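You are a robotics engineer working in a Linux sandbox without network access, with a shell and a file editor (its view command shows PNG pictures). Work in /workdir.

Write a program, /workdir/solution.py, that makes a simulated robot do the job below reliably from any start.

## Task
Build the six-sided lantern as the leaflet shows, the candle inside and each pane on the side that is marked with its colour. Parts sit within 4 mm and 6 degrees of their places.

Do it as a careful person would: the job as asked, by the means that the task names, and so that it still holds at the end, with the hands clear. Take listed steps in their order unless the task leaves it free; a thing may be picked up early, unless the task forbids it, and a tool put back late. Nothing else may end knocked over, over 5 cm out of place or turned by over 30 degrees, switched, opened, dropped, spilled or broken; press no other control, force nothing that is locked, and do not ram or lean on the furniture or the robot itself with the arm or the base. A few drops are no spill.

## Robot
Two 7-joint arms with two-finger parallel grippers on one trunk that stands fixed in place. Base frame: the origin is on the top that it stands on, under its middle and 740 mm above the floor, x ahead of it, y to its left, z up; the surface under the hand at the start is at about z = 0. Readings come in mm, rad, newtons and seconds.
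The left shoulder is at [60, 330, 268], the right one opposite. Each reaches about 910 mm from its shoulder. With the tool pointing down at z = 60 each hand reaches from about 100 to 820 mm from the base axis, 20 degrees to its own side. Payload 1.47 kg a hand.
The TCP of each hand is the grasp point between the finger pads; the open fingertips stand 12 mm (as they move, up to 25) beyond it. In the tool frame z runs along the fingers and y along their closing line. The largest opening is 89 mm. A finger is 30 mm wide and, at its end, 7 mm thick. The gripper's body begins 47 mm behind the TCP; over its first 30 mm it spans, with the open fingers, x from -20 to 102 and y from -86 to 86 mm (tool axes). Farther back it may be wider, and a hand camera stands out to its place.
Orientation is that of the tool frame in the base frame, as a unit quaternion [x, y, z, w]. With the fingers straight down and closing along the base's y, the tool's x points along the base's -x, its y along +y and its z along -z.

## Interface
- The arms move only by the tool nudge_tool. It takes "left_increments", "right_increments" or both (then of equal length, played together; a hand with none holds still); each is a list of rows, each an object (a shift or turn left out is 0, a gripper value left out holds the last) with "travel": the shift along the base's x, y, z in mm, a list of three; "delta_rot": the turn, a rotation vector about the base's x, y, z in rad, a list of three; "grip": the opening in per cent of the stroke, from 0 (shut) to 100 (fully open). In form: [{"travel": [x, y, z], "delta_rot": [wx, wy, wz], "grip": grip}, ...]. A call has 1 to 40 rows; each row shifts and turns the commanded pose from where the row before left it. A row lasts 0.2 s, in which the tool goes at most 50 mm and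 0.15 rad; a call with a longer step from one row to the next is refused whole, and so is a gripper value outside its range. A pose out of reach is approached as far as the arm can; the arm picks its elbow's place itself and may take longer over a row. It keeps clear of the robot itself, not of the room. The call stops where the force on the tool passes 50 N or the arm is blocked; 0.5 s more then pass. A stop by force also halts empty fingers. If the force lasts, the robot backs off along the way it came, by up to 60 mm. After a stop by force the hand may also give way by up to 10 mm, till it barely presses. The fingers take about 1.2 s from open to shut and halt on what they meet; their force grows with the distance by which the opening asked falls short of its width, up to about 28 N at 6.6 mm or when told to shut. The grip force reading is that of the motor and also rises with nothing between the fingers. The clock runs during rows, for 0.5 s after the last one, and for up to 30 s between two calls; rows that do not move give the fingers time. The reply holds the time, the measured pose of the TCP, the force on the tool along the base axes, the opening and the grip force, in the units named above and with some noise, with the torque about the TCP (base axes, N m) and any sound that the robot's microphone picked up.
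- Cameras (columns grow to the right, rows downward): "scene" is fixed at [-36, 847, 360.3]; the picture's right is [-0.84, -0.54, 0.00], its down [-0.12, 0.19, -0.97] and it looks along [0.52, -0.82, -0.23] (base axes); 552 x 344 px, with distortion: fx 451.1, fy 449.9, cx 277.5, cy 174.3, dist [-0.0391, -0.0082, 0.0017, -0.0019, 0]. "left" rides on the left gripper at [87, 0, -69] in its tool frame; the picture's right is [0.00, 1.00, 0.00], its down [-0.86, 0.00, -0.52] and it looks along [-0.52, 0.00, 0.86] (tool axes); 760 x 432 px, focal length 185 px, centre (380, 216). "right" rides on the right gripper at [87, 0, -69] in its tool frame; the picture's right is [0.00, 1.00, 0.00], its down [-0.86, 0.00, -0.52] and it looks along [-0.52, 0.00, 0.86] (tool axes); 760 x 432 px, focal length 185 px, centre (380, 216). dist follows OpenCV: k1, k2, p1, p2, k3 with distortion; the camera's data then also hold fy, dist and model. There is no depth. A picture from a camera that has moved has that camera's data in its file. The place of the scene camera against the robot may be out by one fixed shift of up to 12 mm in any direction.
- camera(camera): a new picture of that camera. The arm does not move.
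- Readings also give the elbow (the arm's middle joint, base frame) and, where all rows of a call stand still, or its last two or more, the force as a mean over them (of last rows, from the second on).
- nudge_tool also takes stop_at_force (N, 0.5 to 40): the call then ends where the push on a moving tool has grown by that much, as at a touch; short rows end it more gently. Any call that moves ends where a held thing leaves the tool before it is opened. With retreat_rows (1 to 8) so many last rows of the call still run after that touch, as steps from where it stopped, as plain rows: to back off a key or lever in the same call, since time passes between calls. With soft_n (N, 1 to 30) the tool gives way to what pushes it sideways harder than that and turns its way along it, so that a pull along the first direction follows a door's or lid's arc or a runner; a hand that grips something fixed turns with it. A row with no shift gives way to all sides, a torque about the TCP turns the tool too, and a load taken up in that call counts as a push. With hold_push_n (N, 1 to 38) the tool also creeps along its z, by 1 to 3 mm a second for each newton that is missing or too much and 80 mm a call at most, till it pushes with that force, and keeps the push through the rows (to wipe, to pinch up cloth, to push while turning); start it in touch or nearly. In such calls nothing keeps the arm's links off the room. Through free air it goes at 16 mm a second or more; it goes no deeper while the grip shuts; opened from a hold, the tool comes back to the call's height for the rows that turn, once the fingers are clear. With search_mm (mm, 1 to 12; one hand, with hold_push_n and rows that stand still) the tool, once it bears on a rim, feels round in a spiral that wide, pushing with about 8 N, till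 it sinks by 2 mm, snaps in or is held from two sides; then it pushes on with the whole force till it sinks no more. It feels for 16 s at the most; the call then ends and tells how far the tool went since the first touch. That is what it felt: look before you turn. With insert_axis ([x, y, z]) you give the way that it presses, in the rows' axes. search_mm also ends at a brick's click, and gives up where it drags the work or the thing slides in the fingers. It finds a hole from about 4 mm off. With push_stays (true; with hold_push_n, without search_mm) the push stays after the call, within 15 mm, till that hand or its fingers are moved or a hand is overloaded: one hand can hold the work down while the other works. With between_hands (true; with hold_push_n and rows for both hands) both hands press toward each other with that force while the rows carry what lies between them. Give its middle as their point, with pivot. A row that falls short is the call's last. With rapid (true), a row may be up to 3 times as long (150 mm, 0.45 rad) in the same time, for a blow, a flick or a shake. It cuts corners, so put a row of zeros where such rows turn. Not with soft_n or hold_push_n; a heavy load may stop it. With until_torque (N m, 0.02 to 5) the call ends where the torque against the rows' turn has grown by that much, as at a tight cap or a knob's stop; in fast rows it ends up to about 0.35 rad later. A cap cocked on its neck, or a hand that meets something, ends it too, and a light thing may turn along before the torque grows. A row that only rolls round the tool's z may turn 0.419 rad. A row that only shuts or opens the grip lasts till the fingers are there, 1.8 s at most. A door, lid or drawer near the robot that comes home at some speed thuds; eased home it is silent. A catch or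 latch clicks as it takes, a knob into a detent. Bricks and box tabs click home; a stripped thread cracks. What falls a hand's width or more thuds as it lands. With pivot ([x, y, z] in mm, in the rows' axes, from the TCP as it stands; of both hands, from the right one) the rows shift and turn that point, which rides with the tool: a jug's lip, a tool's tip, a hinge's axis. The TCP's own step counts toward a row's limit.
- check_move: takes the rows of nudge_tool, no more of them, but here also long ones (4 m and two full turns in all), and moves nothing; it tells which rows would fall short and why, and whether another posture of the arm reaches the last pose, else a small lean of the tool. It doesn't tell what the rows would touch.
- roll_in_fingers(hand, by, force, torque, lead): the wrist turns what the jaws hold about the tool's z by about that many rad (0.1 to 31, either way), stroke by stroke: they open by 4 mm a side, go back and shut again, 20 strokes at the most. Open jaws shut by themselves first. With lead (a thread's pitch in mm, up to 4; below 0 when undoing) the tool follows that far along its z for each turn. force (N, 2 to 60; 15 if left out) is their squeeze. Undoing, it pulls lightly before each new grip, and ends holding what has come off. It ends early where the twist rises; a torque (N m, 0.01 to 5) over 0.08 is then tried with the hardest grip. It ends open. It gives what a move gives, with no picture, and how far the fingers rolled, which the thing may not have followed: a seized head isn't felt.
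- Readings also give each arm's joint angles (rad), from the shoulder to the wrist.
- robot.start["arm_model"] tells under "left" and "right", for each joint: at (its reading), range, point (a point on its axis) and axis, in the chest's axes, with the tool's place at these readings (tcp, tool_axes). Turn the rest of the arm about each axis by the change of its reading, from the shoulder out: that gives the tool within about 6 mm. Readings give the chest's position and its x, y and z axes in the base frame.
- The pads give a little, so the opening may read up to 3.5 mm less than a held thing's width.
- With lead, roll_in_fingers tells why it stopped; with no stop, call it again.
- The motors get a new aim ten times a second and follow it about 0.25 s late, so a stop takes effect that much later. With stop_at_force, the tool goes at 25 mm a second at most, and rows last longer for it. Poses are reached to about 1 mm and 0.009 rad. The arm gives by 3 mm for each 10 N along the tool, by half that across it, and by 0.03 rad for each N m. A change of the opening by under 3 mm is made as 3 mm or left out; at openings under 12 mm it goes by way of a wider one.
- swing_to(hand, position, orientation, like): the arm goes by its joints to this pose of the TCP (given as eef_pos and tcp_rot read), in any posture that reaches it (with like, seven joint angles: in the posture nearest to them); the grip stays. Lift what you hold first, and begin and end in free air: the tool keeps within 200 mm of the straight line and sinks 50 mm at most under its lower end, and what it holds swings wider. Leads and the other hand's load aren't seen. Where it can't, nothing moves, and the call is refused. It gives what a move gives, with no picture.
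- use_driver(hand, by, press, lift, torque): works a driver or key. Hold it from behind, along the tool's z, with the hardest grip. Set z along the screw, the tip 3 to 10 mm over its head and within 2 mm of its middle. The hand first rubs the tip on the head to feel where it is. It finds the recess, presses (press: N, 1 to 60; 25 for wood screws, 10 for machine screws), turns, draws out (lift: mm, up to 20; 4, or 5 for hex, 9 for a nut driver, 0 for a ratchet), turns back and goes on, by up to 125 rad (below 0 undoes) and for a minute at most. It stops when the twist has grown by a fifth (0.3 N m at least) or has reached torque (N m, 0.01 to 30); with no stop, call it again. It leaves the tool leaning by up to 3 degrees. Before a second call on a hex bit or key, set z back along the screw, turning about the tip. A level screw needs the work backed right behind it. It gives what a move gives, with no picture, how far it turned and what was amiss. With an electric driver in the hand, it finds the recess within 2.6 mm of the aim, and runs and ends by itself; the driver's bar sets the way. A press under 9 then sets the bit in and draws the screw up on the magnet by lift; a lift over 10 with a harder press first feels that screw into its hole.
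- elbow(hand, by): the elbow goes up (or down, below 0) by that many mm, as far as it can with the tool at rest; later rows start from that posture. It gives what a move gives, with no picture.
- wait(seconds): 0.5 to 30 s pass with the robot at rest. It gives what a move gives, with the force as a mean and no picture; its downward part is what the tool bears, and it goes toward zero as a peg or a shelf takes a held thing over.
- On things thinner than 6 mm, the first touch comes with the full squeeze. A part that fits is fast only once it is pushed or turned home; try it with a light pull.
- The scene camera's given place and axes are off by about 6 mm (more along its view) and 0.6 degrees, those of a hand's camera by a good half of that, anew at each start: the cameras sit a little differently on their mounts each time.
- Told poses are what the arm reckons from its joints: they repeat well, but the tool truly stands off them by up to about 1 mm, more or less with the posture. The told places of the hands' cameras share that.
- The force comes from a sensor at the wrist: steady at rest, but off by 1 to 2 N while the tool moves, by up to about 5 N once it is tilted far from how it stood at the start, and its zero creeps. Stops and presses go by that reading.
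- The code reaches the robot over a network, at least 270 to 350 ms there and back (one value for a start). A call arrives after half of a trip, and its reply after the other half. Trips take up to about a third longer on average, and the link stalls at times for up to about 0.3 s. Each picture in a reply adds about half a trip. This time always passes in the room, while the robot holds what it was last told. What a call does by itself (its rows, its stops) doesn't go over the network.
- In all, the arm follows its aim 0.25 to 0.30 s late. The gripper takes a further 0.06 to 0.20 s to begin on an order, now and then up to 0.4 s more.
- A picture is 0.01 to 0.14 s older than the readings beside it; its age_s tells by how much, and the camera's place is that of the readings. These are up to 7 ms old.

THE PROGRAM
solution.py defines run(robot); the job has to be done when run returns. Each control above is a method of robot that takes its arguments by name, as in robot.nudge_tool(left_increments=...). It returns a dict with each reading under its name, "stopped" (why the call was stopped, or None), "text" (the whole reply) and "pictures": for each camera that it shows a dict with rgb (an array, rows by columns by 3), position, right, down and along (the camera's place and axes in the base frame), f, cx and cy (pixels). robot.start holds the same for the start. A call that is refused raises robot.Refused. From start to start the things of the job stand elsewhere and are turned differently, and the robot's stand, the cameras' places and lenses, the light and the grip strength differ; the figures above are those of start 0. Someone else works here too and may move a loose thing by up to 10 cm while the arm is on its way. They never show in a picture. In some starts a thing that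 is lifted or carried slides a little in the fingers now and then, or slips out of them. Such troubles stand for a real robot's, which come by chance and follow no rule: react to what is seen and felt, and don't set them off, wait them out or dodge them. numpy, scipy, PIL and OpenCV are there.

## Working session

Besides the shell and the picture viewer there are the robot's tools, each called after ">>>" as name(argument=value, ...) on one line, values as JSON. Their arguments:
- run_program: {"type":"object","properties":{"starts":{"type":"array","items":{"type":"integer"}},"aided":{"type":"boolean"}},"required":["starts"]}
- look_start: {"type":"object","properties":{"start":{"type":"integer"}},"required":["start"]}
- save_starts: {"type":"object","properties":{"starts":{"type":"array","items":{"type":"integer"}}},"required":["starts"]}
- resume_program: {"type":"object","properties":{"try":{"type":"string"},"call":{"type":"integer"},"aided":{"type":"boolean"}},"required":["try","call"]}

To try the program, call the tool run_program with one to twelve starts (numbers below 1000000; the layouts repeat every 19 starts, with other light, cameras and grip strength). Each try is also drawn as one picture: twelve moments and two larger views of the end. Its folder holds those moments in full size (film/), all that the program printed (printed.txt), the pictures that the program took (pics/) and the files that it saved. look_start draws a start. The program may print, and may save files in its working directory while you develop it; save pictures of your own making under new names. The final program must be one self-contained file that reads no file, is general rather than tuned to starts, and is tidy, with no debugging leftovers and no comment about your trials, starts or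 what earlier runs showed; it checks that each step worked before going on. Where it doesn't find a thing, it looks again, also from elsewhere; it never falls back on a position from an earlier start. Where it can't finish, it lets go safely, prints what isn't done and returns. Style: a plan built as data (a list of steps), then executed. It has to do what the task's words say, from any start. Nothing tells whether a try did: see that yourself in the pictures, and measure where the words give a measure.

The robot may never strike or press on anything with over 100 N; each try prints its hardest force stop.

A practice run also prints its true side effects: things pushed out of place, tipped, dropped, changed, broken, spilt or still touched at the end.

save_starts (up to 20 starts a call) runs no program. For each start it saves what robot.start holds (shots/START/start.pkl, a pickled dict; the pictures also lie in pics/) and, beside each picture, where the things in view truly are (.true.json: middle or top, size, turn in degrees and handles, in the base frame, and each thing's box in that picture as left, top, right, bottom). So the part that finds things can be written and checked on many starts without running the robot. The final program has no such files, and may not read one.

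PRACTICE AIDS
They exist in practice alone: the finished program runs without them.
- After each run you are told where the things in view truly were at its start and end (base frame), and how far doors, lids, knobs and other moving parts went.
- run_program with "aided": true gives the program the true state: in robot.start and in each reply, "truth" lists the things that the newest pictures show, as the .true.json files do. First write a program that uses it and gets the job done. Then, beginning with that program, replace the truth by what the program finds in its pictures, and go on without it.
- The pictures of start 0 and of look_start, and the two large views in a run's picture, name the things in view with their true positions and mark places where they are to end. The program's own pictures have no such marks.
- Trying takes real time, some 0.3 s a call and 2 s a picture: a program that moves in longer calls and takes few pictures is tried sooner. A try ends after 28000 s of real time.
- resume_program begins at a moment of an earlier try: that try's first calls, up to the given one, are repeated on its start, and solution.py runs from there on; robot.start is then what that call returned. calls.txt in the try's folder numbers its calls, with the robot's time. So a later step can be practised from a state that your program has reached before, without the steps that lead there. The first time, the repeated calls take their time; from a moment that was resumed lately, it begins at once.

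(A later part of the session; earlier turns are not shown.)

```bash
cd /workdir && cat src/f_world.py
```

```text
# ---------------------------------------------------------------- what stands on the table

@dataclass
class Kind:
    name: str
    shape: Shape            # as it is seen from close by
    standing: Shape         # as it is seen on a plinth or holder
    rough: Shape            # as it is seen when it may lie anyhow
    tone: str
    rolls: bool
    period: int             # the turn after which it is the same again
    grip: float             # the TCP's height above its foot
    width: float            # what the jaws close on
    opening: float          # the jaws' gap on the way in
    turns: dict             # the headings that the hand may have against it, each with its cost
    tries: list             # the shifts along and across the hand, and the turns, with which it is offered to its seat
    lying_grips: tuple      # how far from its foot it may be picked up when it lies


ANY_TURN = dict.fromkeys(range(0, 360, 15), 0)
GROOVE_IN_SIGHT = {60: 0, 90: 0, 30: 10, -60: 0, -90: 0, -30: 10}
POST_TURNS = {**GROOVE_IN_SIGHT, **dict.fromkeys((0, 120, 150, 180, -150, -120), 60)}


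def both_ways(*offsets):
    return [(0, 0, 0)] + [tuple(sign * value for value in offset) for offset in offsets for sign in (1, -1)]


SHIFTS = both_ways((1.2, 0, 0), (0, 1.2, 0), (2.5, 0, 0), (0, 2.5, 0), (4, 0, 0))
TWISTS = both_ways((0, 0, 4), (2.5, 0, 0), (0, 0, 8), (2.5, 0, 4), (2.5, 0, -4), (0, 0, 12), (0, 2, 0), (5, 0, 0))
KINDS = {kind.name: kind for kind in (
    Kind("candle", CANDLE, CANDLE, CANDLE, "cream", rolls=True, period=45,
         grip=42, width=38, opening=62, turns=ANY_TURN, tries=SHIFTS, lying_grips=(0,)),
    Kind("post", POST, plain_post_shape().loop(ring(9, POST_LENGTH - 1.8)), round_post_shape(), "brass", rolls=True, period=360,
         grip=POST_LENGTH - 17, width=18, opening=36, turns=POST_TURNS, tries=TWISTS, lying_grips=(55, 45, 35, 25, 15)),
    Kind("pane", PANE, loose_pane_shape(), PANE, "glass", rolls=False, period=180,
         grip=PANE_HEIGHT - 18, width=4, opening=22, turns={0: 0, 180: 0}, tries=SHIFTS, lying_grips=(42, 32, 22, 12)),
    Kind("roof", ROOF, ROOF, ROOF, "brass", rolls=False, period=60,
         grip=95, width=20.4, opening=45, turns=ANY_TURN, tries=SHIFTS, lying_grips=()))}

# A place for a part on a thing, and how far the part sinks into it.
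Seat = namedtuple("Seat", "thing local depth")


class Part:
    """A part of the kit. It lies at its local place on a thing, or is on its way."""

    def __init__(self, kind, home):
        self.kind, self.home = KINDS[kind], home
        self.colour, self.thing, self.local = None, None, None
        self.fitted, self.failures, self.evidence = False, 0, 0.0
        self.move_to(home.thing, home.local)

    def move_to(self, thing, local=None):
        if self.thing:
            self.thing.parts.remove(self)
        self.thing, self.local = thing, local
        if thing:
            thing.parts.append(self)

    @property
    def at(self):
        return self.thing.at @ self.local

    @property
    def tone(self):
        return self.colour or self.kind.tone


class Thing:
    """What stands on the table as one: a plinth or holder with the parts in it, or a part by itself."""

    def __init__(self, name, body, period):
        self.name, self.body, self.period = name, body, period
        self.at, self.parts = None, []
        self.freedom = np.array([1, 1, 0, 0, 0, period > 0], float)
        self.least_share = 0.6 if period else 0.45

    def shape(self, without=None):
        shape = Shape().add(self.body, np.eye(4))
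        for part in self.parts:
            if part is not without:
                shape.add(part.kind.standing, part.local)
        return shape


class Table:
    def __init__(self):
        self.plinth = Thing("plinth", plinth_shape(), 60)
        self.ground = Thing("table", Shape(), 0)            # bears the parts that have gone astray
        self.ground.at = np.eye(4)
        self.things, self.parts, self.marks = [self.plinth], [], None
        for thing, kind, slots, depth in ((Thing("roof", Shape(), 60), "roof", [np.eye(4)], 0),
                                          (Thing("post holder", POST_HOLDER, 180), "post", POST_SLOTS, TENON),
                                          (Thing("pane holder", PANE_HOLDER, 180), "pane", PANE_SLOTS, 16),
                                          (Thing("candle", Shape(), 0), "candle", [np.eye(4)], 0)):
            self.things.append(thing)
            self.parts += [Part(kind, Seat(thing, slot, depth)) for slot in slots]

    def shape(self, without=None):
        """All that has been found, in the base frame, but for one thing or part."""
        shape = Shape()
        for thing in self.things + [self.ground]:
            if thing.at is not None and thing is not without:
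                shape.add(thing.shape(without), thing.at)
        return shape

    def spare(self, kind, colour=None):
        """The parts of that kind and colour which lie at hand and are not yet in the lantern."""
        return [part for part in self.parts if part.thing and not part.fitted
                and part.kind.name == kind and colour in (None, part.colour)]

    def free_seats(self, step):
        """The step's seats that are still empty; of the sides, the one with its mark next to the last part."""
        fitted = [part for part in self.plinth.parts if part.fitted]
        places = [at for k, at in enumerate(step.seats) if not step.colour or self.marks[k] == step.colour]
        places = [at for at in places if all(part.kind.name != step.kind or gap(part.local, at) > 5 for part in fitted)]
        if step.colour:
            places = [min(places, key=lambda at: gap(at, fitted[-1].local))]
        return [Seat(self.plinth, at, step.depth) for at in places]

    def search(self, views, thing, near=False, calibrated=True):
        """The best fit of a thing to the views, anywhere or near its last place; None if none is good.

        Before the cameras are calibrated it is fitted to one view only, in which it may seem to float or be sunk.
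        """
        shape, others = thing.shape(), self.shape(without=thing)
        area, yaws = WORK_AREA, np.arange(0, max(thing.period, 5), 5)
        if near:
            area = thing.at[:2, 3] + np.array([[-140], [140]])
            yaws = yaw_of(thing.at) + (np.arange(-45, 46, 5) if thing.period else yaws)
        found = []
        for at in likely_places(views, shape, area, yaws):
            best = best_views(views, shape, at, others, 2 if calibrated else 1)
            at = snap(best, shape, [at], others, 8 * thing.freedom)
            if calibrated:
                one = fit(best, shape, at, others, 20 * thing.freedom)
            else:
                one = fit(best, shape, at, others, ON_TABLE + [0, 0, 10, 0, 0, 0], reaches=(4, 2.5, 1.5, 1, 1))
            if one.share > thing.least_share + 0.05 and one.count >= 30:
                found.append((one.share + colour_match(best, shape, one.at, others), one))
        return max(found, key=lambda pair: pair[0])[1] if found else None

    def track(self, view, thing, load):
        """Brings a thing's place up to date from one view, and tells whether it was seen."""
        shape, others = thing.shape(), self.shape(without=thing).add(load, view.tool)
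        found = fit([view], shape, snap([view], shape, [thing.at], others, 7 * thing.freedom, toll=2), others,
                    4 * thing.freedom)
        if found.share > thing.least_share and found.count >= 15:
            thing.at = found.at
        return thing.at is found.at or not shape.solids

    def locate(self, views, part, guesses):
        """The best fit of a single part to the views, near one of these places; the earlier ones are likelier."""
        shape, others = part.kind.shape, self.shape(without=part)
        freedom = np.array([1, 1, 3, 2, 2, 2 * (part.kind.name != "candle")])
        fits = [fit(views, shape, snap(views, shape, [at], others, [0, 0, 2, 0, 0, 0]), others, freedom) for at in guesses]
        return fits[np.argmax([found.share - 0.02 * k for k, found in enumerate(fits)])]

    def sits(self, views, part):
        """Whether the views show the part down in its seat."""
        found = self.locate(views, part, [raised(part.at, z) for z in range(0, 17, 4)])
        miss = untwist(inverse(part.at) @ found.at)
        if part.colour and colour_votes(views, [part.colour], apply(part.at, PANE_FACE), self.shape(without=part)) < 0.4:
            return False
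        return found.share > 0.6 and np.linalg.norm(miss[:3]) < 3.5 and np.linalg.norm(miss[3:]) < 5

    def find_stray(self, views, part, spots):
        """The best fit of a part that may lie anywhere and anyhow, perhaps at one of these spots; None if none is good."""
        kind, others = part.kind, self.shape(without=part)
        known = [other for other in self.parts if other.thing and other is not part]
        maps = [unexplained(view, part, known) for view in views]
        trials = [fill_blob(views, maps, kind.rough, spot) for spot in [*spots, *blobs(views, maps)]]
        most, found = max(votes for _, votes in trials), []
        for at, votes in trials:
            if votes > 0:
                one = fit_loose(best_views(views, kind.rough, at, others), kind, at, others)
                merit = one.share * one.count / (one.count + 25)
                if merit > 0.55:
                    found.append((merit + 0.2 * votes / most, one))
        return max(found, key=lambda pair: pair[0])[1] if found else None

    def read_grooves(self, view):
        """A post stands in its slot either way round; the notches in its top tell which."""
        for post in self.parts:
            if post.kind.name == "post" and post.thing is post.home.thing:
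                if view.shows(apply(post.at, np.vstack(NOTCHES)), Shape(), self.shape(without=post)).all():
                    post.evidence += notch_contrast(view, post.at)
                if post.evidence < 0:
                    post.local, post.evidence = post.local @ place(yaw=180), -post.evidence
                    post.home = post.home._replace(local=post.home.local @ place(yaw=180))

    def read_colours(self, views):
        """Reads the colours of the plinth's marks and of the panes, and tells whether they are all clear."""
        panes = self.spare("pane")
        marks = [apply(self.plinth.at @ place(yaw=60 * k + 30), MARK) for k in range(6)]
        self.marks = two_of_each(np.array([colour_votes(views, MARK_TONES, points, self.shape(without=self.plinth))
                                           for points in marks]))
        colours = two_of_each(np.array([colour_votes(views, COLOURS, apply(pane.at, PANE_FACE), self.shape(without=pane))
                                        for pane in panes]))
        if not (self.marks and colours):
            return False
        for k, (pane, colour) in enumerate(zip(panes, colours)):
            pane.colour = colour
            self.plinth.body.patch(MARK_TONES[COLOURS.index(self.marks[k])], apply(place(yaw=60 * k + 30), MARK))
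        return True


# ---------------------------------------------------------------- choosing a grip

Way = namedtuple("Way", "hand part grip seat joints path")
CAMERA_HOUSING = block([62, 106], [-24, 24], [-150, -56])
TILTS = {0: 0, -10: 25, -20: 60, -30: 110, 10: 40, 20: 80}
WRIST_RANGE = 140.0
OTHER_SHOULDER_ROOM = 235.0


def crowding(hand_shape, tool, obstacles):
    """By how much the hand at that place comes nearer to the obstacles than is comfortable."""
    points = apply(inverse(tool), obstacles)
    points = points[(points[:, 2] < 45) & (np.linalg.norm(points, axis=1) < 220)]
    clearance = min((points @ faces[:, :3].T + faces[:, 3]).max(1).min(initial=99) for _, faces in hand_shape.solids)
    return max(0.0, 8 - clearance) + 3 * max(0.0, -1 - clearance)


def surroundings(table, part, hands):
    """Points on all that the hand has to keep off: the kit, the robot's columns and the leaflet behind the kit."""
    points = [obstacle_points(table.shape(without=part))]
    points += [apply(other.at, PANE.outline([0, 99, 50])[0]) for other in table.parts
               if other.thing and other.colour and other is not part]
    for x, y, radius in [(*hand.shoulder, 70) for hand in hands] + [(0, 0, 45)]:
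        points += [ring(radius, z) + [x, y, 0] for z in range(10, 340, 25)]
    for at, reach in ((part.at, 100 if part.kind.name == "roof" else 55), (table.plinth.at, 105)):
        wall = block([max(at[0, 3] + reach, 480)], at[1, 3] + np.arange(-150, 151, 20), range(0, 260, 20))
        points.append(wall + np.outer(wall[:, 2], [0.5, 0, 0]))
    return np.vstack(points)


def grips_by_cost(table, part, seats, hands):
    """All the ways to hold the part from where it is to one of the seats, the most comfortable first."""
    kind, obstacles = part.kind, surroundings(table, part, hands)
    hand_shape = gripper_shape(kind.opening - 3).solid(CAMERA_HOUSING)
    turned = [seat._replace(local=seat.local @ place(yaw=yaw)) for seat in seats for yaw in range(0, 360, kind.period)]
    found = []
    for (turn, turn_cost), (tilt, tilt_cost) in product(kind.turns.items(), TILTS.items()):
        grip = tool_at([0, 0, kind.grip], turn) @ twist([0, 0, 0, 0, tilt, 0])
        start = part.at @ grip
        start_cost = turn_cost + tilt_cost + 40 * crowding(hand_shape, start, obstacles) + lean_of(start)
        for hand, other in (hands, hands[::-1]):
            seat = min(turned, key=lambda seat: abs(hand.wrist(seat.thing.at @ seat.local @ grip)))
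            ends = start, seat.thing.at @ seat.local @ grip
            wrist = max(abs(hand.wrist(at)) for at in ends)
            if wrist < WRIST_RANGE and min(other.polar(at)[0] for at in ends) > OTHER_SHOULDER_ROOM:
                reach = max(hand.polar(start)[0] - other.polar(start)[0], 0) + 0.2 * hand.polar(ends[1])[0]
                cost = start_cost + 40 * crowding(hand_shape, ends[1], obstacles) + 0.5 * wrist + reach
                found.append((cost, hand, grip, seat))
    return sorted(found, key=lambda way: way[0])


def ways(table, part, seats, hands):
    """Yields the grips that an arm can carry through, first those which keep its elbow tucked in."""
    grips = grips_by_cost(table, part, seats, hands)
    for extra_room, dearer_by in ((0, 120), (60, 120), (300, 120), (0, 500), (300, 500)):
        for cost, hand, grip, seat in grips:
            if cost > grips[0][0] + dearer_by:
                break
            start, end = part.at @ grip, seat.thing.at @ seat.local @ grip
            over = at_height(start, TRAVEL_HEIGHT)
            path = [over] + straight(over, start, 60) + [over] + hand.route(over, end, step=70, turn=25)
            joints = hand.posture(path, extra_room)
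            if joints is not None:
                yield Way(hand, part, grip, seat, joints, path)
```

```bash
cd /workdir && cat src/g_job.py
```

```text
# ---------------------------------------------------------------- the job

# The leaflet's steps: which part goes in, its possible places on the plinth, and how far it sinks in there.
Step = namedtuple("Step", "kind colour seats depth")
PLAN = [Step("candle", None, [place(z=RECESS_FLOOR)], DECK - RECESS_FLOOR),
        *[Step("post", None, SOCKETS, TENON)] * 6,
        *[Step("pane", colour, SIDES, POST_TOP - DECK) for colour in 2 * COLOURS],
        Step("roof", None, [place(z=POST_TOP - ROOF_SKIRT)], ROOF_SKIRT)]
ATTEMPTS = 5

# Where the hands go to look over the table: x, y, z and heading. The further rounds serve if something is missing.
LOOK_OUTS = [[(460, -260, 330, 190), (450, 180, 330, 180), (420, 450, 330, 200), (450, -50, 330, 180)],
             [(300, -200, 300, 150), (330, 300, 300, 240), (480, 330, 300, 120), (330, 60, 300, 200)],
             [(450, -150, 300, 260), (450, 80, 300, 100), (300, 450, 300, 150), (280, -50, 300, 230)]]
CALIBRATION_LOOKS = [(100, 280), (100, 170), (0, 170), (-100, 170)]         # the wrist's turn and the height


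class Builder:
    def __init__(self, robot):
        readings = dict(robot.start)
        self.hands = Hand(robot, "left", readings), Hand(robot, "right", readings)
        self.table = Table()

    def bring(self, hand, path, joints=None):
        """Swings an empty hand to the beginning of a path, with the other hand out of that path's way."""
        other = self.hands[hand is self.hands[0]]
        aside = np.clip(260 + max(other.side * at[1, 3] for at in path), 0, 460)
        if other.side * other.at[1, 3] < aside - 15:
            other.swing(tool_at([430, other.side * max(aside, 330), 330], 180))
        hand.swing(path[0], joints)

    def look_over(self, look_outs):
        """Views from these places, each with the hand that took it."""
        views = []
        for x, y, z, heading in look_outs:
            hand = self.hands[y < 0]
            self.bring(hand, [tool_at([x, y, z], heading)])
            views.append((hand, hand.look()))
        return views

    def survey(self):
        """Finds the kit, calibrates both cameras on the plinth, and reads the colours."""
        table, seen, calibrated = self.table, [], False
        for look_outs in LOOK_OUTS:
            seen += self.look_over(look_outs)
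            if not calibrated:
                found = table.search([view for _, view in seen], table.plinth, calibrated=False)
                if not found:
                    continue
                table.plinth.at, calibrated = at_height(found.at, 0), True
                seen += [(hand, view) for hand in self.hands[::-1] for view in self.calibrate(hand)]
                for hand, view in seen:
                    view.mount = hand.mount
            views = [view for _, view in seen]
            for thing in table.things:
                if thing.at is None:
                    found = table.search(views, thing)
                    thing.at = found and found.at
            if all(thing.at is not None for thing in table.things) and table.read_colours(views):
                for view in views:
                    table.read_grooves(view)
                return
        missing = [thing.name for thing in table.things if thing.at is None]
        raise Trouble(f"not found: {', '.join(missing)}" if missing else "the colours cannot be told apart")

    def calibrate(self, hand):
        """Works out how the hand's camera sits on its mount from views round the plinth, and returns these."""
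        plinth = self.table.plinth

        def stand_point(wrist, z):
            heading = hand.polar(plinth.at)[1] + 180 - hand.side * wrist
            return tool_at(plinth.at[:3, 3] + 30 * place(yaw=heading)[:3, 0], heading, z)

        for _ in range(3):
            self.bring(hand, [stand_point(*look) for look in CALIBRATION_LOOKS])
            sightings = []
            for look in CALIBRATION_LOOKS:
                hand.follow(hand.arc(hand.at, stand_point(*look)))
                view = hand.look()
                found = self.table.search([view], plinth, near=True, calibrated=False)
                if found:
                    plinth.at = at_height(found.at, 0)
                    sightings.append((view, found.at))
            found = len(sightings) > 2 and fit_mount(sightings, plinth.body)
            if found and found.share > 0.7:
                hand.mount, plinth.at = sightings[0][0].mount, found.at
                return [view for view, _ in sightings]
        raise Trouble(f"the {hand.name} camera gives no clear view of the plinth")

    def watch(self, hand, thing=None):
        """Takes a look, which brings the held part's place and the thing's up to date; tells whether that was seen."""
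        view, load = hand.look(), Shape()
        if hand.part:
            if not hand.holds(hand.part.kind):
                raise Trouble("it slipped out of the fingers")
            held = fit_in_hand(view, hand.part, hand.as_taken, self.table.shape())
            hand.held = hand.held if held is None else held
            load.add(hand.part.kind.shape, hand.held)
        if thing and not self.table.track(view, thing, load):
            return False
        if thing and not hand.part:
            self.table.read_grooves(view)
        return True

    def find_again(self, hand, thing):
        """Looks for a thing that is no longer where it was, from above and from both sides."""
        hand.rise()
        above, views = hand.at, []
        for aside in (0, 110, -110):
            try:
                hand.travel(place(y=hand.side * aside) @ above)
            except Trouble:
                continue
            views.append(hand.look())
            found = self.table.search(views, thing, near=True)
            if found:
                thing.at = found.at
                return
        raise Trouble(f"the {thing.name} is out of sight")

    def choose(self, step):
        """Picks a part, a seat and a grip for the step, and brings the hand over that part."""
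        seats = self.table.free_seats(step)
        parts = self.table.spare(step.kind, step.colour)
        for part in sorted(parts, key=lambda part: (part.failures, min(hand.polar(part.at)[0] for hand in self.hands))):
            for way in islice(ways(self.table, part, seats, self.hands), 6):
                try:
                    self.bring(way.hand, way.path, way.joints)
                except Trouble:
                    continue
                if way.hand.can_follow(way.path):
                    return way
        raise Trouble("no arm can carry it" if parts else "it cannot be found")

    def take(self, way):
        hand, part, kind, planned = way.hand, way.part, way.part.kind, way.part.at
        for height in (max(200 - (planned @ way.grip)[2, 3], 75), 50):
            hand.glide(raised(part.at @ way.grip, height), kind.opening)
            if not self.watch(hand, part.thing):
                self.find_again(hand, part.thing)
                raise Trouble("it had to be looked for")
            if abs(untwist(inverse(planned) @ part.at)).max() > 15:
                raise Trouble("it does not lie as expected")
        goal = part.at @ way.grip
        hand.settle(raised(goal, 45), within=1.0)
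        if not hand.lower(goal, 45):
            raise Trouble("the fingers met something on their way down")
        hand.settle(goal)
        hand.grip(0)
        if not hand.holds(kind):
            raise Trouble("the fingers did not close on it")
        miss = (inverse(hand.at) @ goal)[:3, 3]
        hand.part, hand.as_taken = part, place(miss[0], 0, miss[2]) @ inverse(way.grip)
        hand.held = hand.as_taken
        part.move_to(None)
        stopped = hand.shift([0, 0, 25], 5)
        if stopped:
            raise Trouble(stopped)
        hand.rise(step=15)

    def offer(self, hand, seat, along, across, turn):
        """One try to push the held part into its seat, a little off the place that is seen; tells if it went in."""
        hides_seat = hand.part.kind.name == "roof"

        def goal():
            at = seat.thing.at @ seat.local @ place(yaw=turn) @ inverse(hand.held)
            return frame(np.eye(3), place(yaw=heading_of(at))[:3, :2] @ [along, across]) @ at

        def stand_point():
            radius, azimuth = hand.polar(goal())
            about_shoulder = place(*hand.shoulder, yaw=hand.side * np.degrees(120 * hides_seat / radius))
            return at_height(about_shoulder @ inverse(place(*hand.shoulder)) @ goal(), TRAVEL_HEIGHT)

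        hand.travel(stand_point())
        if not self.watch(hand, seat.thing):
            self.find_again(hand, seat.thing)
            return False
        hand.travel(at_height(goal(), TRAVEL_HEIGHT))
        hand.lower(raised(goal(), seat.depth + 10), 25)
        if not self.watch(hand, None if hides_seat else seat.thing):
            return False
        hand.settle(raised(goal(), seat.depth + 10))
        short = hand.push_home(goal(), seat.depth)
        if seat.depth / 3 < short < seat.depth - 5:
            short = hand.push_home(goal(), seat.depth)
        if short < seat.depth / 3 or not seat.depth:
            return True
        hand.shift([0, 0, seat.depth + 10 - min(short, seat.depth)], 4)
        return False

    def put(self, hand, seat):
        """Puts the held part into a seat and lets go of it."""
        part = hand.part
        tries = [part.kind.tries[0]] + part.kind.tries
        if not any(self.offer(hand, seat, *offset) for offset in tries):
            raise Trouble("it does not go into its place")
        hand.grip(part.kind.opening)
        hand.part = None
        part.move_to(seat.thing, seat.local)
        hand.shift([0, 0, 60], 10)

    def confirm(self, hand, part):
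        """Looks at a part that has been let go of, from up to three sides, till it is seen to sit in its place."""
        spot, heading, inward = hand.at[:3, 3], heading_of(hand.at), -np.sign(hand.wrist(hand.at))
        for turn in (60, 100, 140):
            hand.travel(tool_at(spot, heading + inward * turn))
            view = hand.look()
            if self.table.track(view, part.thing, Shape()) and self.table.sits([view], part):
                return
        raise Trouble("it does not sit in its place")

    def recover(self, hand, part):
        """After a mishap: puts back what is still in the fingers, or finds out where it has gone."""
        if hand.part and hand.holds(part.kind):
            hand.rise(step=10)
            self.put(hand, part.home)
            return
        hand.part = None
        hand.grip(part.kind.opening)
        hand.rise(step=15)
        if not part.thing:
            views = []
            above = tool_at(hand.at[:3, 3], hand.polar(hand.at)[1] + 180)
            for turn in (-100, 0, 100):
                hand.travel(tool_at(above[:3, 3], heading_of(above) + turn))
                views.append(hand.look())
            found = self.table.locate(views, part, [raised(part.home.thing.at @ part.home.local, z) for z in range(0, 16, 4)])
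            if found.share > 0.5:
                part.move_to(part.home.thing, inverse(part.home.thing.at) @ found.at)

    def carry_out(self, step):
        for _ in range(ATTEMPTS):
            way = self.choose(step)
            try:
                self.take(way)
                self.put(way.hand, way.seat)
                self.confirm(way.hand, way.part)
                way.part.fitted = True
                return
            except Trouble as trouble:
                print(f"{name_of(step)}: {trouble}")
                way.part.failures += 1
                self.recover(way.hand, way.part)
        raise Trouble("it failed too often")

    def stand_clear(self):
        """Sets down what is still held, and takes both hands up and aside."""
        for hand in self.hands:
            try:
                if hand.part:
                    hand.feel_down(hand.at[2, 3], 4, 4)
                    hand.grip(hand.part.kind.opening)
                hand.glide(at_height(hand.at, 330), step=15)
                hand.travel(tool_at([430, hand.side * 300, 330], 180))
            except Trouble as trouble:
                print(trouble)


def name_of(step):
    return f"{step.colour} {step.kind}" if step.colour else step.kind


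def run(robot):
    builder, to_do = Builder(robot), list(PLAN)
    try:
        builder.survey()
        while to_do:
            builder.carry_out(to_do[0])
            to_do.pop(0)
    except (Trouble, robot.Refused) as trouble:
        print(f"Stopped: {trouble}.")
    builder.stand_clear()
    print(f"Not done: {', '.join(map(name_of, to_do))}." if to_do else "The lantern is built.")
```

```bash
cd /workdir && cat spy.py drop.py dev.py t26.py t25.py t27.py t28.py; ls runs | tail -30; diff src_v22/g_job.py src/g_job.py; df -h /workdir | tail -1
```

```text
# ======== development wrapper
import pickle,builtins,time,inspect,traceback
def log(*a):
    with open('log.txt','a') as f: builtins.print(*a,file=f)
def print(*a): log('PRINT',SPY.n,*a); builtins.print(f'[{SPY.n}]',*(str(x)[:170] for x in a))
def ps(at): return 'None' if at is None else '%.1f %.1f %.1f y%.1f l%.1f'%(*at[:3,3],yaw_of(at),lean_of(at))
def callers(): return '<'.join(f.function for f in inspect.stack(0)[2:9] if f.function not in('call','w','look','<genexpr>','<listcomp>','run','run0','carry_out','send','<module>'))
class Spy:
    def __init__(s,robot): s.r=robot; s.start=robot.start; s.Refused=robot.Refused; s.n=0; s.last=robot.start; s.truth=None; s.B=None
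    def __getattr__(s,name):
        def call(**kw):
            r=getattr(s.r,name)(**kw); s.n+=1
            if name=='camera':
                hn=kw['camera']; h=s.B.hands[hn=='right']; T=s.B.table; s.truth=r.get('truth')
                state=dict(things=[t.at for t in T.things],parts=[(p.kind.name,p.colour,p.thing and T.things.index(p.thing),p.local,p.fitted) for p in T.parts],marks=T.marks,part=h.part and T.parts.index(h.part),as_taken=h.as_taken,held=h.held)
                pickle.dump(dict(p=dict(r['pictures'][hn]),hand=hn,read={k:v for k,v in s.last.items() if k not in('pictures','text','truth')},truth=r.get('truth'),tag=callers(),mount=h.mount,state=state),open(f'p{s.n:03d}.pkl','wb'))
            elif name=='check_move':
                if r.get('would fall short'): log('   check',r['text'][:250])
            else:
                s.last=r
                if r['stopped'] and 'as was asked' not in r['stopped']: print('stopped',callers(),r['stopped'][:70],r['left_eef_pos' if 'left hand' in r['stopped'] else 'right_eef_pos'])
                if 'out of reach' in r['text']: print('REACH',callers(),[l for l in r['text'].split('\n') if 'out of reach' in l][0][50:])
                if 'sound' in r['text'] or 'heard' in r['text']: print('SOUND',[l for l in r['text'].split('\n') if 'sound' in l or 'heard' in l])
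                if 'leant' in r['text']: print('LEANT',callers())
            return r
        return call
def spy(owner,name,text):
    f=getattr(owner,name) if owner else globals()[name]
    def w(*a,**k):
        r=f(*a,**k); t=text(r,*a,**k)
        if t: log(f'[{SPY.n} {SPY.last["time_s"]:.0f}s]',t)
        return r
    setattr(owner,name,w) if owner else globals().__setitem__(name,w)
LASTFIT=[None]
spy(None,'fit',lambda r,*a,**k:LASTFIT.__setitem__(0,r))
spy(Table,'track',lambda r,T,v,th,load:(r or print('LOST',th.name,'%.2f'%LASTFIT[0].share,LASTFIT[0].count,callers())) and f'  track {th.name} {ps(th.at)} s{LASTFIT[0].share:.2f} n{LASTFIT[0].count}')
spy(Table,'search',lambda r,T,v,th,**k:f'search {th.name} {k} {r and ps(r.at)} {r and round(r.share,2)}')
spy(Table,'locate',lambda r,T,v,p,g:f'  locate {p.kind.name} {untwist(inverse(g[0])@r.at).round(1)} s{r.share:.2f} n{r.count} sd {r.spread.round(1)}')
spy(Builder,'calibrate',lambda r,B,h:f'calib {h.name} {untwist(h.mount).round(2)} s{LASTFIT[0].share:.2f}')
spy(Builder,'choose',lambda r,B,st:f'{name_of(st).upper()} {r.hand.name} turn {heading_of(r.grip):.0f} lean {lean_of(r.grip):.0f} r {r.hand.polar(r.path[0])[0]:.0f} wrist {r.hand.wrist(r.path[0]):.0f} {r.hand.wrist(r.path[-1]):.0f}')
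spy(None,'fit_in_hand',lambda r,v,p,h,o:'  in hand '+('None' if r is None else f'{untwist(inverse(h)@r).round(1)} s{LASTFIT[0].share:.2f}'))
spy(Hand,'push_home',lambda r,h,g,d:(r>d/3 and d and print(f'JAM {h.part.kind.name} {r:.1f}')) or f'  short {r:.1f} miss {untwist(inverse(g)@h.at).round(1)}')
spy(Table,'sits',lambda r,T,v,p:None if r else print('NOT SITTING',p.kind.name))
spy(Hand,'look',lambda r,h:None)
def strays():
    out=[]
    for t in SPY.truth or []:
        if t['name'].split()[-1] in('post','pane','votive','roof') and (t['tilt']>4): out.append((t['name'],t['centre'],t['yaw'],t['tilt']))
    return out
spy(Builder,'recover',lambda r,B,h,p:print('RECOVERED',p.thing and p.thing.name,strays()))
run0=globals().get("run0",run)
def run(robot):
    global SPY
    np.set_printoptions(precision=2,suppress=True,linewidth=200)
    SPY=Spy(robot); init=Builder.__init__
    def w(B,r): init(B,r); SPY.B=B
    Builder.__init__=w
    try: run0(SPY)
    finally: Builder.__init__=init
    builtins.print('time',SPY.last['time_s'],'cpu %.0f'%time.process_time())

def run0(robot):
    B=Builder(robot); B.survey(); T=B.table
    rng=np.random.default_rng(int(abs(T.plinth.at[0,3])*1000))
    def around(hand,spot,tag):
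        for wrist in (100,0,-100):
            h=hand.polar(place(*spot[:2]))[1]+180-hand.side*wrist
            g=tool_at(np.r_[spot[:2],0]+30*place(yaw=h)[:3,0],h,280)
            try:
                if wrist==100: B.bring(hand,[g])
                else: hand.travel(g)
            except Trouble as t: print(t); continue
            hand.look()
    steps=[PLAN[1],PLAN[7],PLAN[8],PLAN[9],PLAN[1],PLAN[0],PLAN[-1]]
    T.parts[0].fitted=False
    for step in steps:
        try:
            fs=T.free_seats
            T.free_seats=lambda st:[Seat(T.plinth,at,st.depth) for at in st.seats]
            way=B.choose(step); h=way.hand; B.take(way)
            end=at_height(way.path[-1],280); u=rng.uniform(-0.1,1.0)
            path=h.arc(h.at,end); n=max(1,int(u*len(path)))
            rows=rows_along(h.at,path); k=max(0,n-2)
            rows=rows[:k]+[dict(r,grip=min(100,(way.part.kind.width+14)/0.89)) for r in rows[k:k+4]]
            h.send(rows); h.part=None; h.grip(way.part.kind.opening); robot.wait(seconds=2)
            log('DROP',SPY.n,step.kind,step.colour,T.parts.index(way.part),h.at[:3,3].round())
            around(h,h.at[:3,3],'a')
            B.look_over(LOOK_OUTS[0])
            print('DROPPED',step.kind,step.colour,strays())
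        except Trouble as t: print('trouble',t)
import pickle,glob,sys,os,json
for f in sorted(glob.glob('/workdir/src/[a-y]_*.py')): exec(compile(open(f).read(),f,'exec'))
np.set_printoptions(precision=2,suppress=True,linewidth=200)
def pose_str(at): return '%.2f %.2f %.2f yaw %.2f lean %.2f'%(*at[:3,3],yaw_of(at),lean_of(at))
def draw(view,items,others=None,k=2,grip=False):
    m=cv2.resize(view.rgb[...,::-1].astype(np.uint8),None,fx=k,fy=k,interpolation=cv2.INTER_CUBIC)
    for shape,at in items:
        p,_=shape.outline(apply(inverse(at),view.camera[:3,3])); p=apply(at,p)
        ok=view.shows(p,Shape().add(shape,at),others or Shape())
        for q in view.pixels(p[ok]): cv2.circle(m,tuple(np.rint(((q+.5)*k-.5)*4).astype(int).tolist()),2,(255,255,0),-1,cv2.LINE_AA,2)
    if grip:
        for c,_ in view.gripper.solids[2:]:
            cv2.polylines(m,[cv2.convexHull(np.rint(view.pixels(c)*k).astype(np.int32))],True,(0,0,255))
    return m
def crop(view,m,pts,k,size=(500,400)):
    q=view.pixels(np.atleast_2d(pts)).mean(0)*k
    return cv2.getRectSubPix(m,size,(float(round(q[0]))+.5,float(round(q[1]))+.5))
def tile(ims,n,name='/workdir/v.png'):
    ims=list(ims)
    while len(ims)%n: ims.append(ims[0]*0)
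    cv2.imwrite(name,np.vstack([np.hstack(ims[i:i+n]) for i in range(0,len(ims),n)]))
def LV(run,n,mount=None):
    r=pickle.load(open(glob.glob(f'/workdir/runs/{run:03d}_*/p{n:03d}.pkl')[0],'rb'))
    v=View(r['p'],r.get('mount',np.eye(4)) if mount is None else twist(mount),r['read'][r['hand']+'_opening']); v.rec=r; return v
def ortho(v,at,hw,hh,s):
    j,i=np.meshgrid(np.arange(-hw,hw,s),np.arange(hh,-hh,-s))
    q=v.pixels(apply(at,np.stack([j,i,0*j],-1))).astype(np.float32)
    return cv2.remap(v.rgb[...,::-1].astype(np.uint8),q[...,0],q[...,1],cv2.INTER_CUBIC)
def LP(path,mount=None):
    r=pickle.load(open(path,'rb'))
    v=View(r['p'],r.get('mount',np.eye(4)) if mount is None else twist(mount),r['read'][r['hand']+'_opening']); v.rec=r; v.path=path; return v
def LS(run,s,n): return LP(f'/workdir/runs/{run:03d}_start{s}/p{n:03d}.pkl')
def tags(run,s):
    return [(int(f[-7:-4]),pickle.load(open(f,'rb'))['tag']) for f in sorted(glob.glob(f'/workdir/runs/{run:03d}_start{s}/p*.pkl'))]
def truth_of(d):
    T=[]
    for f in sorted(glob.glob(d+'/p*.pkl'))[:12]: T+=pickle.load(open(f,'rb'))['truth']
    def g(n):
        c=[place(*t['centre'][:2],0,t['yaw']) for t in T if t['name']==n]
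        if c: return c[0]
        key=n.split()[0]
        c={tuple(t['centre']):t for t in T if t['name'].endswith(key)}
        return place(*np.mean([k[:2] for k in c],0),0,list(c.values())[0]['yaw'])
    return {k:g(n) for k,n in dict(plinth='lantern plinth',posts='post holder',panes='pane holder',candle='flameless votive',roof='lantern roof').items()}
def dirs():
    D={}
    for d in sorted(glob.glob('/workdir/runs/01[45]_start*')): D[int(d.split('start')[-1])]=d
    return [D[k] for k in sorted(D)]
def surveys(d): return [LP(f) for f in sorted(glob.glob(d+'/p*.pkl'))[:4]]
def twelve(d):
    F=sorted(glob.glob(d+'/p*.pkl')); M={}
    for f in F[12:]:
        r=pickle.load(open(f,'rb')); M[r['hand']]=r['mount']
        if len(M)==2: break
    V=[LP(f) for f in F[:12]]
    for v in V: v.mount=M.get(v.rec['hand'],v.mount)
    return V
PLINTH=plinth_shape()
def table_of(v):
    T=Table(); s=v.rec['state']; T.marks=s['marks']
    for t,at in zip(T.things,s['things']): t.at=at
    for p,(k,c,th,local,fitted) in zip(T.parts,s['parts']):
        p.colour=c; p.fitted=fitted; p.move_to(None if th is None else T.things[th],local)
    return T
def true_in_hand(v,key):
    c=[t for t in v.rec['truth'] if t['name'].endswith(key)]
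    return min(c,key=lambda t:np.linalg.norm(v.tool[:3,3]-t['centre']-[0,0,40]))
exec(open('t25.py').read())
import time
MID=dict(post=62,pane=54,candle=34,roof=51)
ims=[]; found_before={}; OUT=[]
for d,k,c,i,F,t in cases():
    if len(sys.argv)>1 and k not in sys.argv[1:]: continue
    if not t: continue
    V=[LP(f) for f in F]; T=table_of(V[0]); part=T.parts[i]; t0=time.time()
    for j,at in found_before.get(d,{}).items(): T.parts[j].move_to(T.ground,at)
    f=T.find_stray(V,part,[apply(part.home.thing.at@part.home.local,[0,0,MID[k]+8])])
    if not f: print(d[9:],k,c,t['centre'],t['tilt'],'NONE'); continue
    err=np.linalg.norm(apply(f.at,[0,0,MID[k]])-t['centre'])
    OUT.append((F[0],i,f.at,err))
    if err<8: found_before.setdefault(d,{})[i]=f.at
    if err>4 or k in('post','candle'):
        print(d[9:],k,c,t['centre'],t['tilt'],'err %.1f tilt %.0f s %.2f n %d'%(err,np.degrees(np.arccos(f.at[2,2])),f.share,f.count),'%.1fs'%(time.time()-t0))
        shape=part.kind.rough; others=T.shape()
        v=best_views(V,shape,f.at,others,1)[0]
        ims.append(crop(v,draw(v,[(shape,f.at)],others,2.5),apply(f.at,[0,0,MID[k]]),2.5,(240,240)))
tile(ims,7); pickle.dump(OUT,open('strays.pkl','wb'))
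exec(open('t24.py').read())
KEY=dict(post='post',pane='pane',candle='votive',roof='roof')
def stray_truth(F,k,c,prev):
    T=[t for f in F for t in pickle.load(open(f,'rb'))['truth'] if t['name'].endswith(KEY[k]) and (c=='None' or t['name'].startswith(c))]
    T=[t for t in T if all(np.linalg.norm(np.subtract(t['centre'],p))>12 for p in prev)]
    return max(T,key=lambda t:t['tilt']) if T else None
def cases(run=23):
    prev={}
    for d,k,c,i,F in drops(run):
        t=stray_truth(F,k,c,prev.get((d,k,c),[]))
        if t: prev.setdefault((d,k,c),[]).append(t['centre'])
        yield d,k,c,i,F,t
if len(sys.argv)>1 and sys.argv[1]=='tones':
    ims=[]
    for d,k,c,i,F,t in cases():
        if k!=sys.argv[2]: continue
        V=[LP(f) for f in F]; p=np.array([t['centre']],float)
        V=sorted([v for v in V if v.shows(p,Shape(),Shape()).all()],key=lambda v:np.linalg.norm(v.camera[:3,3]-p))[:1]
        for v in V:
            m=cv2.resize(v.rgb[...,::-1],None,fx=2.5,fy=2.5,interpolation=cv2.INTER_CUBIC)
            L=v.tones.likeness(dict(post='brass',candle='cream',roof='brass').get(k,c)); L=cv2.resize(np.uint8(255*np.dstack([L]*3)),None,fx=2.5,fy=2.5)
            ims+=[crop(v,m,p,2.5,(220,220)),crop(v,L,p,2.5,(220,220))]
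    tile(ims,8)
exec(open('dev.py').read())
class R: start=pickle.load(open('shots/0/start.pkl','rb'))
rd=dict(R.start); H=Hand(R,'left',rd),Hand(R,'right',rd)
def level(spot,heading): return tool_at(spot,heading)@twist([0,0,0,0,90,0])
print(level([400,0,280],90))
for h in H:
  for x in (360,400):
    for out in (0,20,35,50):
        goal=level([x,0,280],h.side*(90+out))
        ok=[];
        for pick in [(300,100,0),(300,100,120),(300,100,-120),(250,300,0),(400,-100,100),(400,-100,-100),(450,200,150),(450,200,-150),(200,0,0)]:
            p=place(pick[0],pick[1]*h.side); a=tool_at(p[:3,3],h.polar(p)[1]+180+h.side*pick[2],280)
            path=[a]+h.arc(a,goal,40,7.5); r=None
            for room in (0,60,300):
                j=h.posture(path,room)
                if j is not None: r=room; break
            ok.append(r)
            if pick==(300,100,0) and j is not None:
                for g in path: j=h.arm.solve(j,g)
                J=j; pts=h.arm.links(j)[1]
        print(h.name,x,out,'wrist %.0f'%h.wrist(goal),ok,J,'elbow',pts[3].round(),'wrist',pts[5].round(),pts[6].round())
exec(open('t25.py').read())
ims=[]
for d,k,c,i,F,t in cases():
    if k!='candle': continue
    V=[LP(f) for f in F]; T=table_of(V[0]); part=T.parts[i]; kind=part.kind; others=T.shape()
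    known=[p for p in T.parts if p.thing]; maps=[unexplained(v,part,known) for v in V]
    S=list(blobs(V,maps)); j=np.argmin([np.linalg.norm(s-t['centre']) for s in S])
    at,m=fill_blob(V,maps,kind.rough,S[j]); B=best_views(V,kind.rough,at,others)
    e=lambda a:'e%.0f t%.0f'%(np.linalg.norm(apply(a,[0,0,34])-t['centre']),lean_of(a))
    fr=np.array([3,3,3,3,3,0.])
    f=fit(B,kind.rough,at,others,fr*3,reaches=(4,2.5,1.5,1,1)); r=right_way_round(B,kind.rough,f.at); g=fit(B,kind.rough,r,others,fr)
    print(d[9:],'blob',j,np.linalg.norm(S[j]-t['centre']).round(),e(at),'|',e(f.at),'%.2f'%f.share,'|',e(r),'|',e(g.at),'%.2f'%g.share)
    p=np.array([t['centre']],float)
    for v in best_views(V,kind.rough,place(*p[0]),others,2):
        L=cv2.resize(np.uint8(np.clip(128+100*np.dstack([maps[V.index(v)]]*3),0,255)),None,fx=2.5,fy=2.5)
        ims+=[crop(v,draw(v,[(kind.rough,at)],others,2.5),p,2.5,(200,200)),crop(v,L,p,2.5,(200,200))]
tile(ims,8)
015_start7
015_start9
016_start9
017_start14
018_start19
018_start20
019_start19
020_start19
020_start20
021_start20
022_start21
022_start22
022_start23
022_start24
022_start25
022_start26
022_start27
022_start28
022_start29
022_start30
022_start31
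022_start32
023_start0
023_start1
023_start3
023_start4
023_start6
023_start7
023_start8
023_start9
/dev/vda        252G  6.5G   75G   8% /
```

View /workdir/start0/pics/000_scene.png

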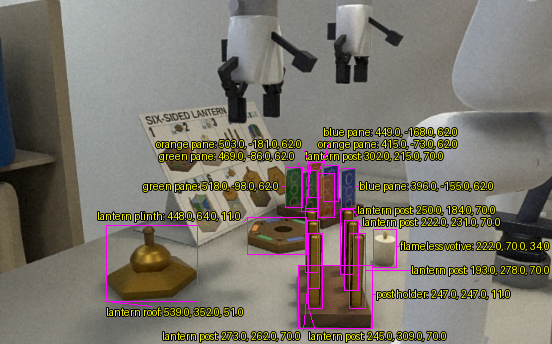

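```bash
cd /workdir && for d in runs/022_*; do echo "== $d"; cut -c1-210 $d/printed.txt | head -24; done
```

```text
== runs/022_start21
[14] LOST plinth 0.30 432 calibrate<survey
[474] The lantern is built.
time 999.5 cpu 41
== runs/022_start22
[221] post: the left arm cannot get there with this grip
[223] RECOVERED plinth []
[244] post: the left arm did not get there (out of reach)
[245] Stopped: the left arm did not get there (out of reach).
[247] SOUND ['heard: thud']
[251] Not done: post, post, blue pane, green pane, orange pane, blue pane, green pane, orange pane, roof.
time 524.7 cpu 41
== runs/022_start23
[461] The lantern is built.
time 969.2 cpu 40
== runs/022_start24
[299] NOT SITTING pane
[461] The lantern is built.
time 975.9 cpu 40
== runs/022_start25
[26] LOST plinth 0.60 432 calibrate<survey
[154] stopped follow<glide<rise<take stopped in row 5 (left hand): the held thing left the tool; the comman [300.0, 155.2, 202.9]
[154] post: the left arm did not get there (stopped in row 5 (left hand): the held thing left the tool; the commanded pose is now the measured one)
[162] RECOVERED post holder []
[193] NOT SITTING post
[195] NOT SITTING post
[197] NOT SITTING post
[197] post: it does not sit in its place
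[199] RECOVERED plinth [('lantern post', [456.0, 27.0, 9.0], 101.0, 90)]
[534] The lantern is built.
time 1142.4 cpu 43
== runs/022_start26
[13] LOST plinth 0.40 432 calibrate<survey
[15] LOST plinth 0.44 432 calibrate<survey
[17] LOST plinth 0.38 432 calibrate<survey
[27] LOST plinth 0.53 432 calibrate<survey
== runs/022_start27
[12] LOST plinth 0.51 432 calibrate<survey
[14] LOST plinth 0.53 432 calibrate<survey
[16] LOST plinth 0.36 432 calibrate<survey
[21] LOST plinth 0.49 432 calibrate<survey
[23] LOST plinth 0.49 432 calibrate<survey
[25] LOST plinth 0.35 432 calibrate<survey
[30] LOST plinth 0.50 432 calibrate<survey
[32] LOST plinth 0.52 432 calibrate<survey
[34] LOST plinth 0.36 432 calibrate<survey
[34] Stopped: the right camera gives no clear view of the plinth.
[38] stopped follow<travel<stand_clear stopped in row 15 (right hand): the arm was blocked (forearm on someth [454.1, -211.1, 329.4]
[38] LEANT follow<travel<stand_clear
[38] the right arm did not get there (stopped in row 15 (right hand): the arm was blocked (forearm on something outside); the commanded pose is now the measured one)
[38] Not done: candle, post, post, post, post, post, post, blue pane, green pane, orange pane, blue pane, green pane, orange pane, roof.
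time 85.2 cpu 30
== runs/022_start28
[79] JAM post 9.4
[89] JAM post 10.8
[170] JAM post 21.0
[187] NOT SITTING post
[189] NOT SITTING post
[191] NOT SITTING post
[191] post: it does not sit in its place
[193] RECOVERED plinth [('lantern post', [366.0, 204.0, 9.0], 29.0, 90)]
[361] stopped follow<travel<offer<put stopped in row 13 (right hand): the held thing left the tool; the comm [420.3, 7.2, 279.6]
[361] SOUND ['heard: thud']
[361] green pane: the right arm did not get there (stopped in row 13 (right hand): the held thing left the tool; the commanded pose is now the measured one)
[368] RECOVERED None [('lantern post', [366.0, 204.0, 9.0], 29.0, 90), ('green pane', [314.0, -114.0, 26.0], 131.0, 90)]
[463] Stopped: it cannot be found.
[467] Not done: green pane, orange pane, roof.
time 969.1 cpu 42
== runs/022_start29
[23] LOST plinth 0.58 432 calibrate<survey
[27] LOST plinth 0.49 432 calibrate<survey
[81] JAM post 11.6
[471] The lantern is built.
time 993.4 cpu 41
== runs/022_start30
[15] LOST plinth 0.56 432 calibrate<survey
[467] The lantern is built.
time 978.8 cpu 44
== runs/022_start31
[466] The lantern is built.
time 962.5 cpu 40
== runs/022_start32
[181] stopped follow<glide<rise<take stopped in row 6 (left hand): the held thing left the tool; the comman [132.8, 102.0, 209.7]
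[181] post: the left arm did not get there (stopped in row 6 (left hand): the held thing left the tool; the commanded pose is now the measured one)
[189] RECOVERED post holder []
[470] The lantern is built.
time 992.0 cpu 41
```

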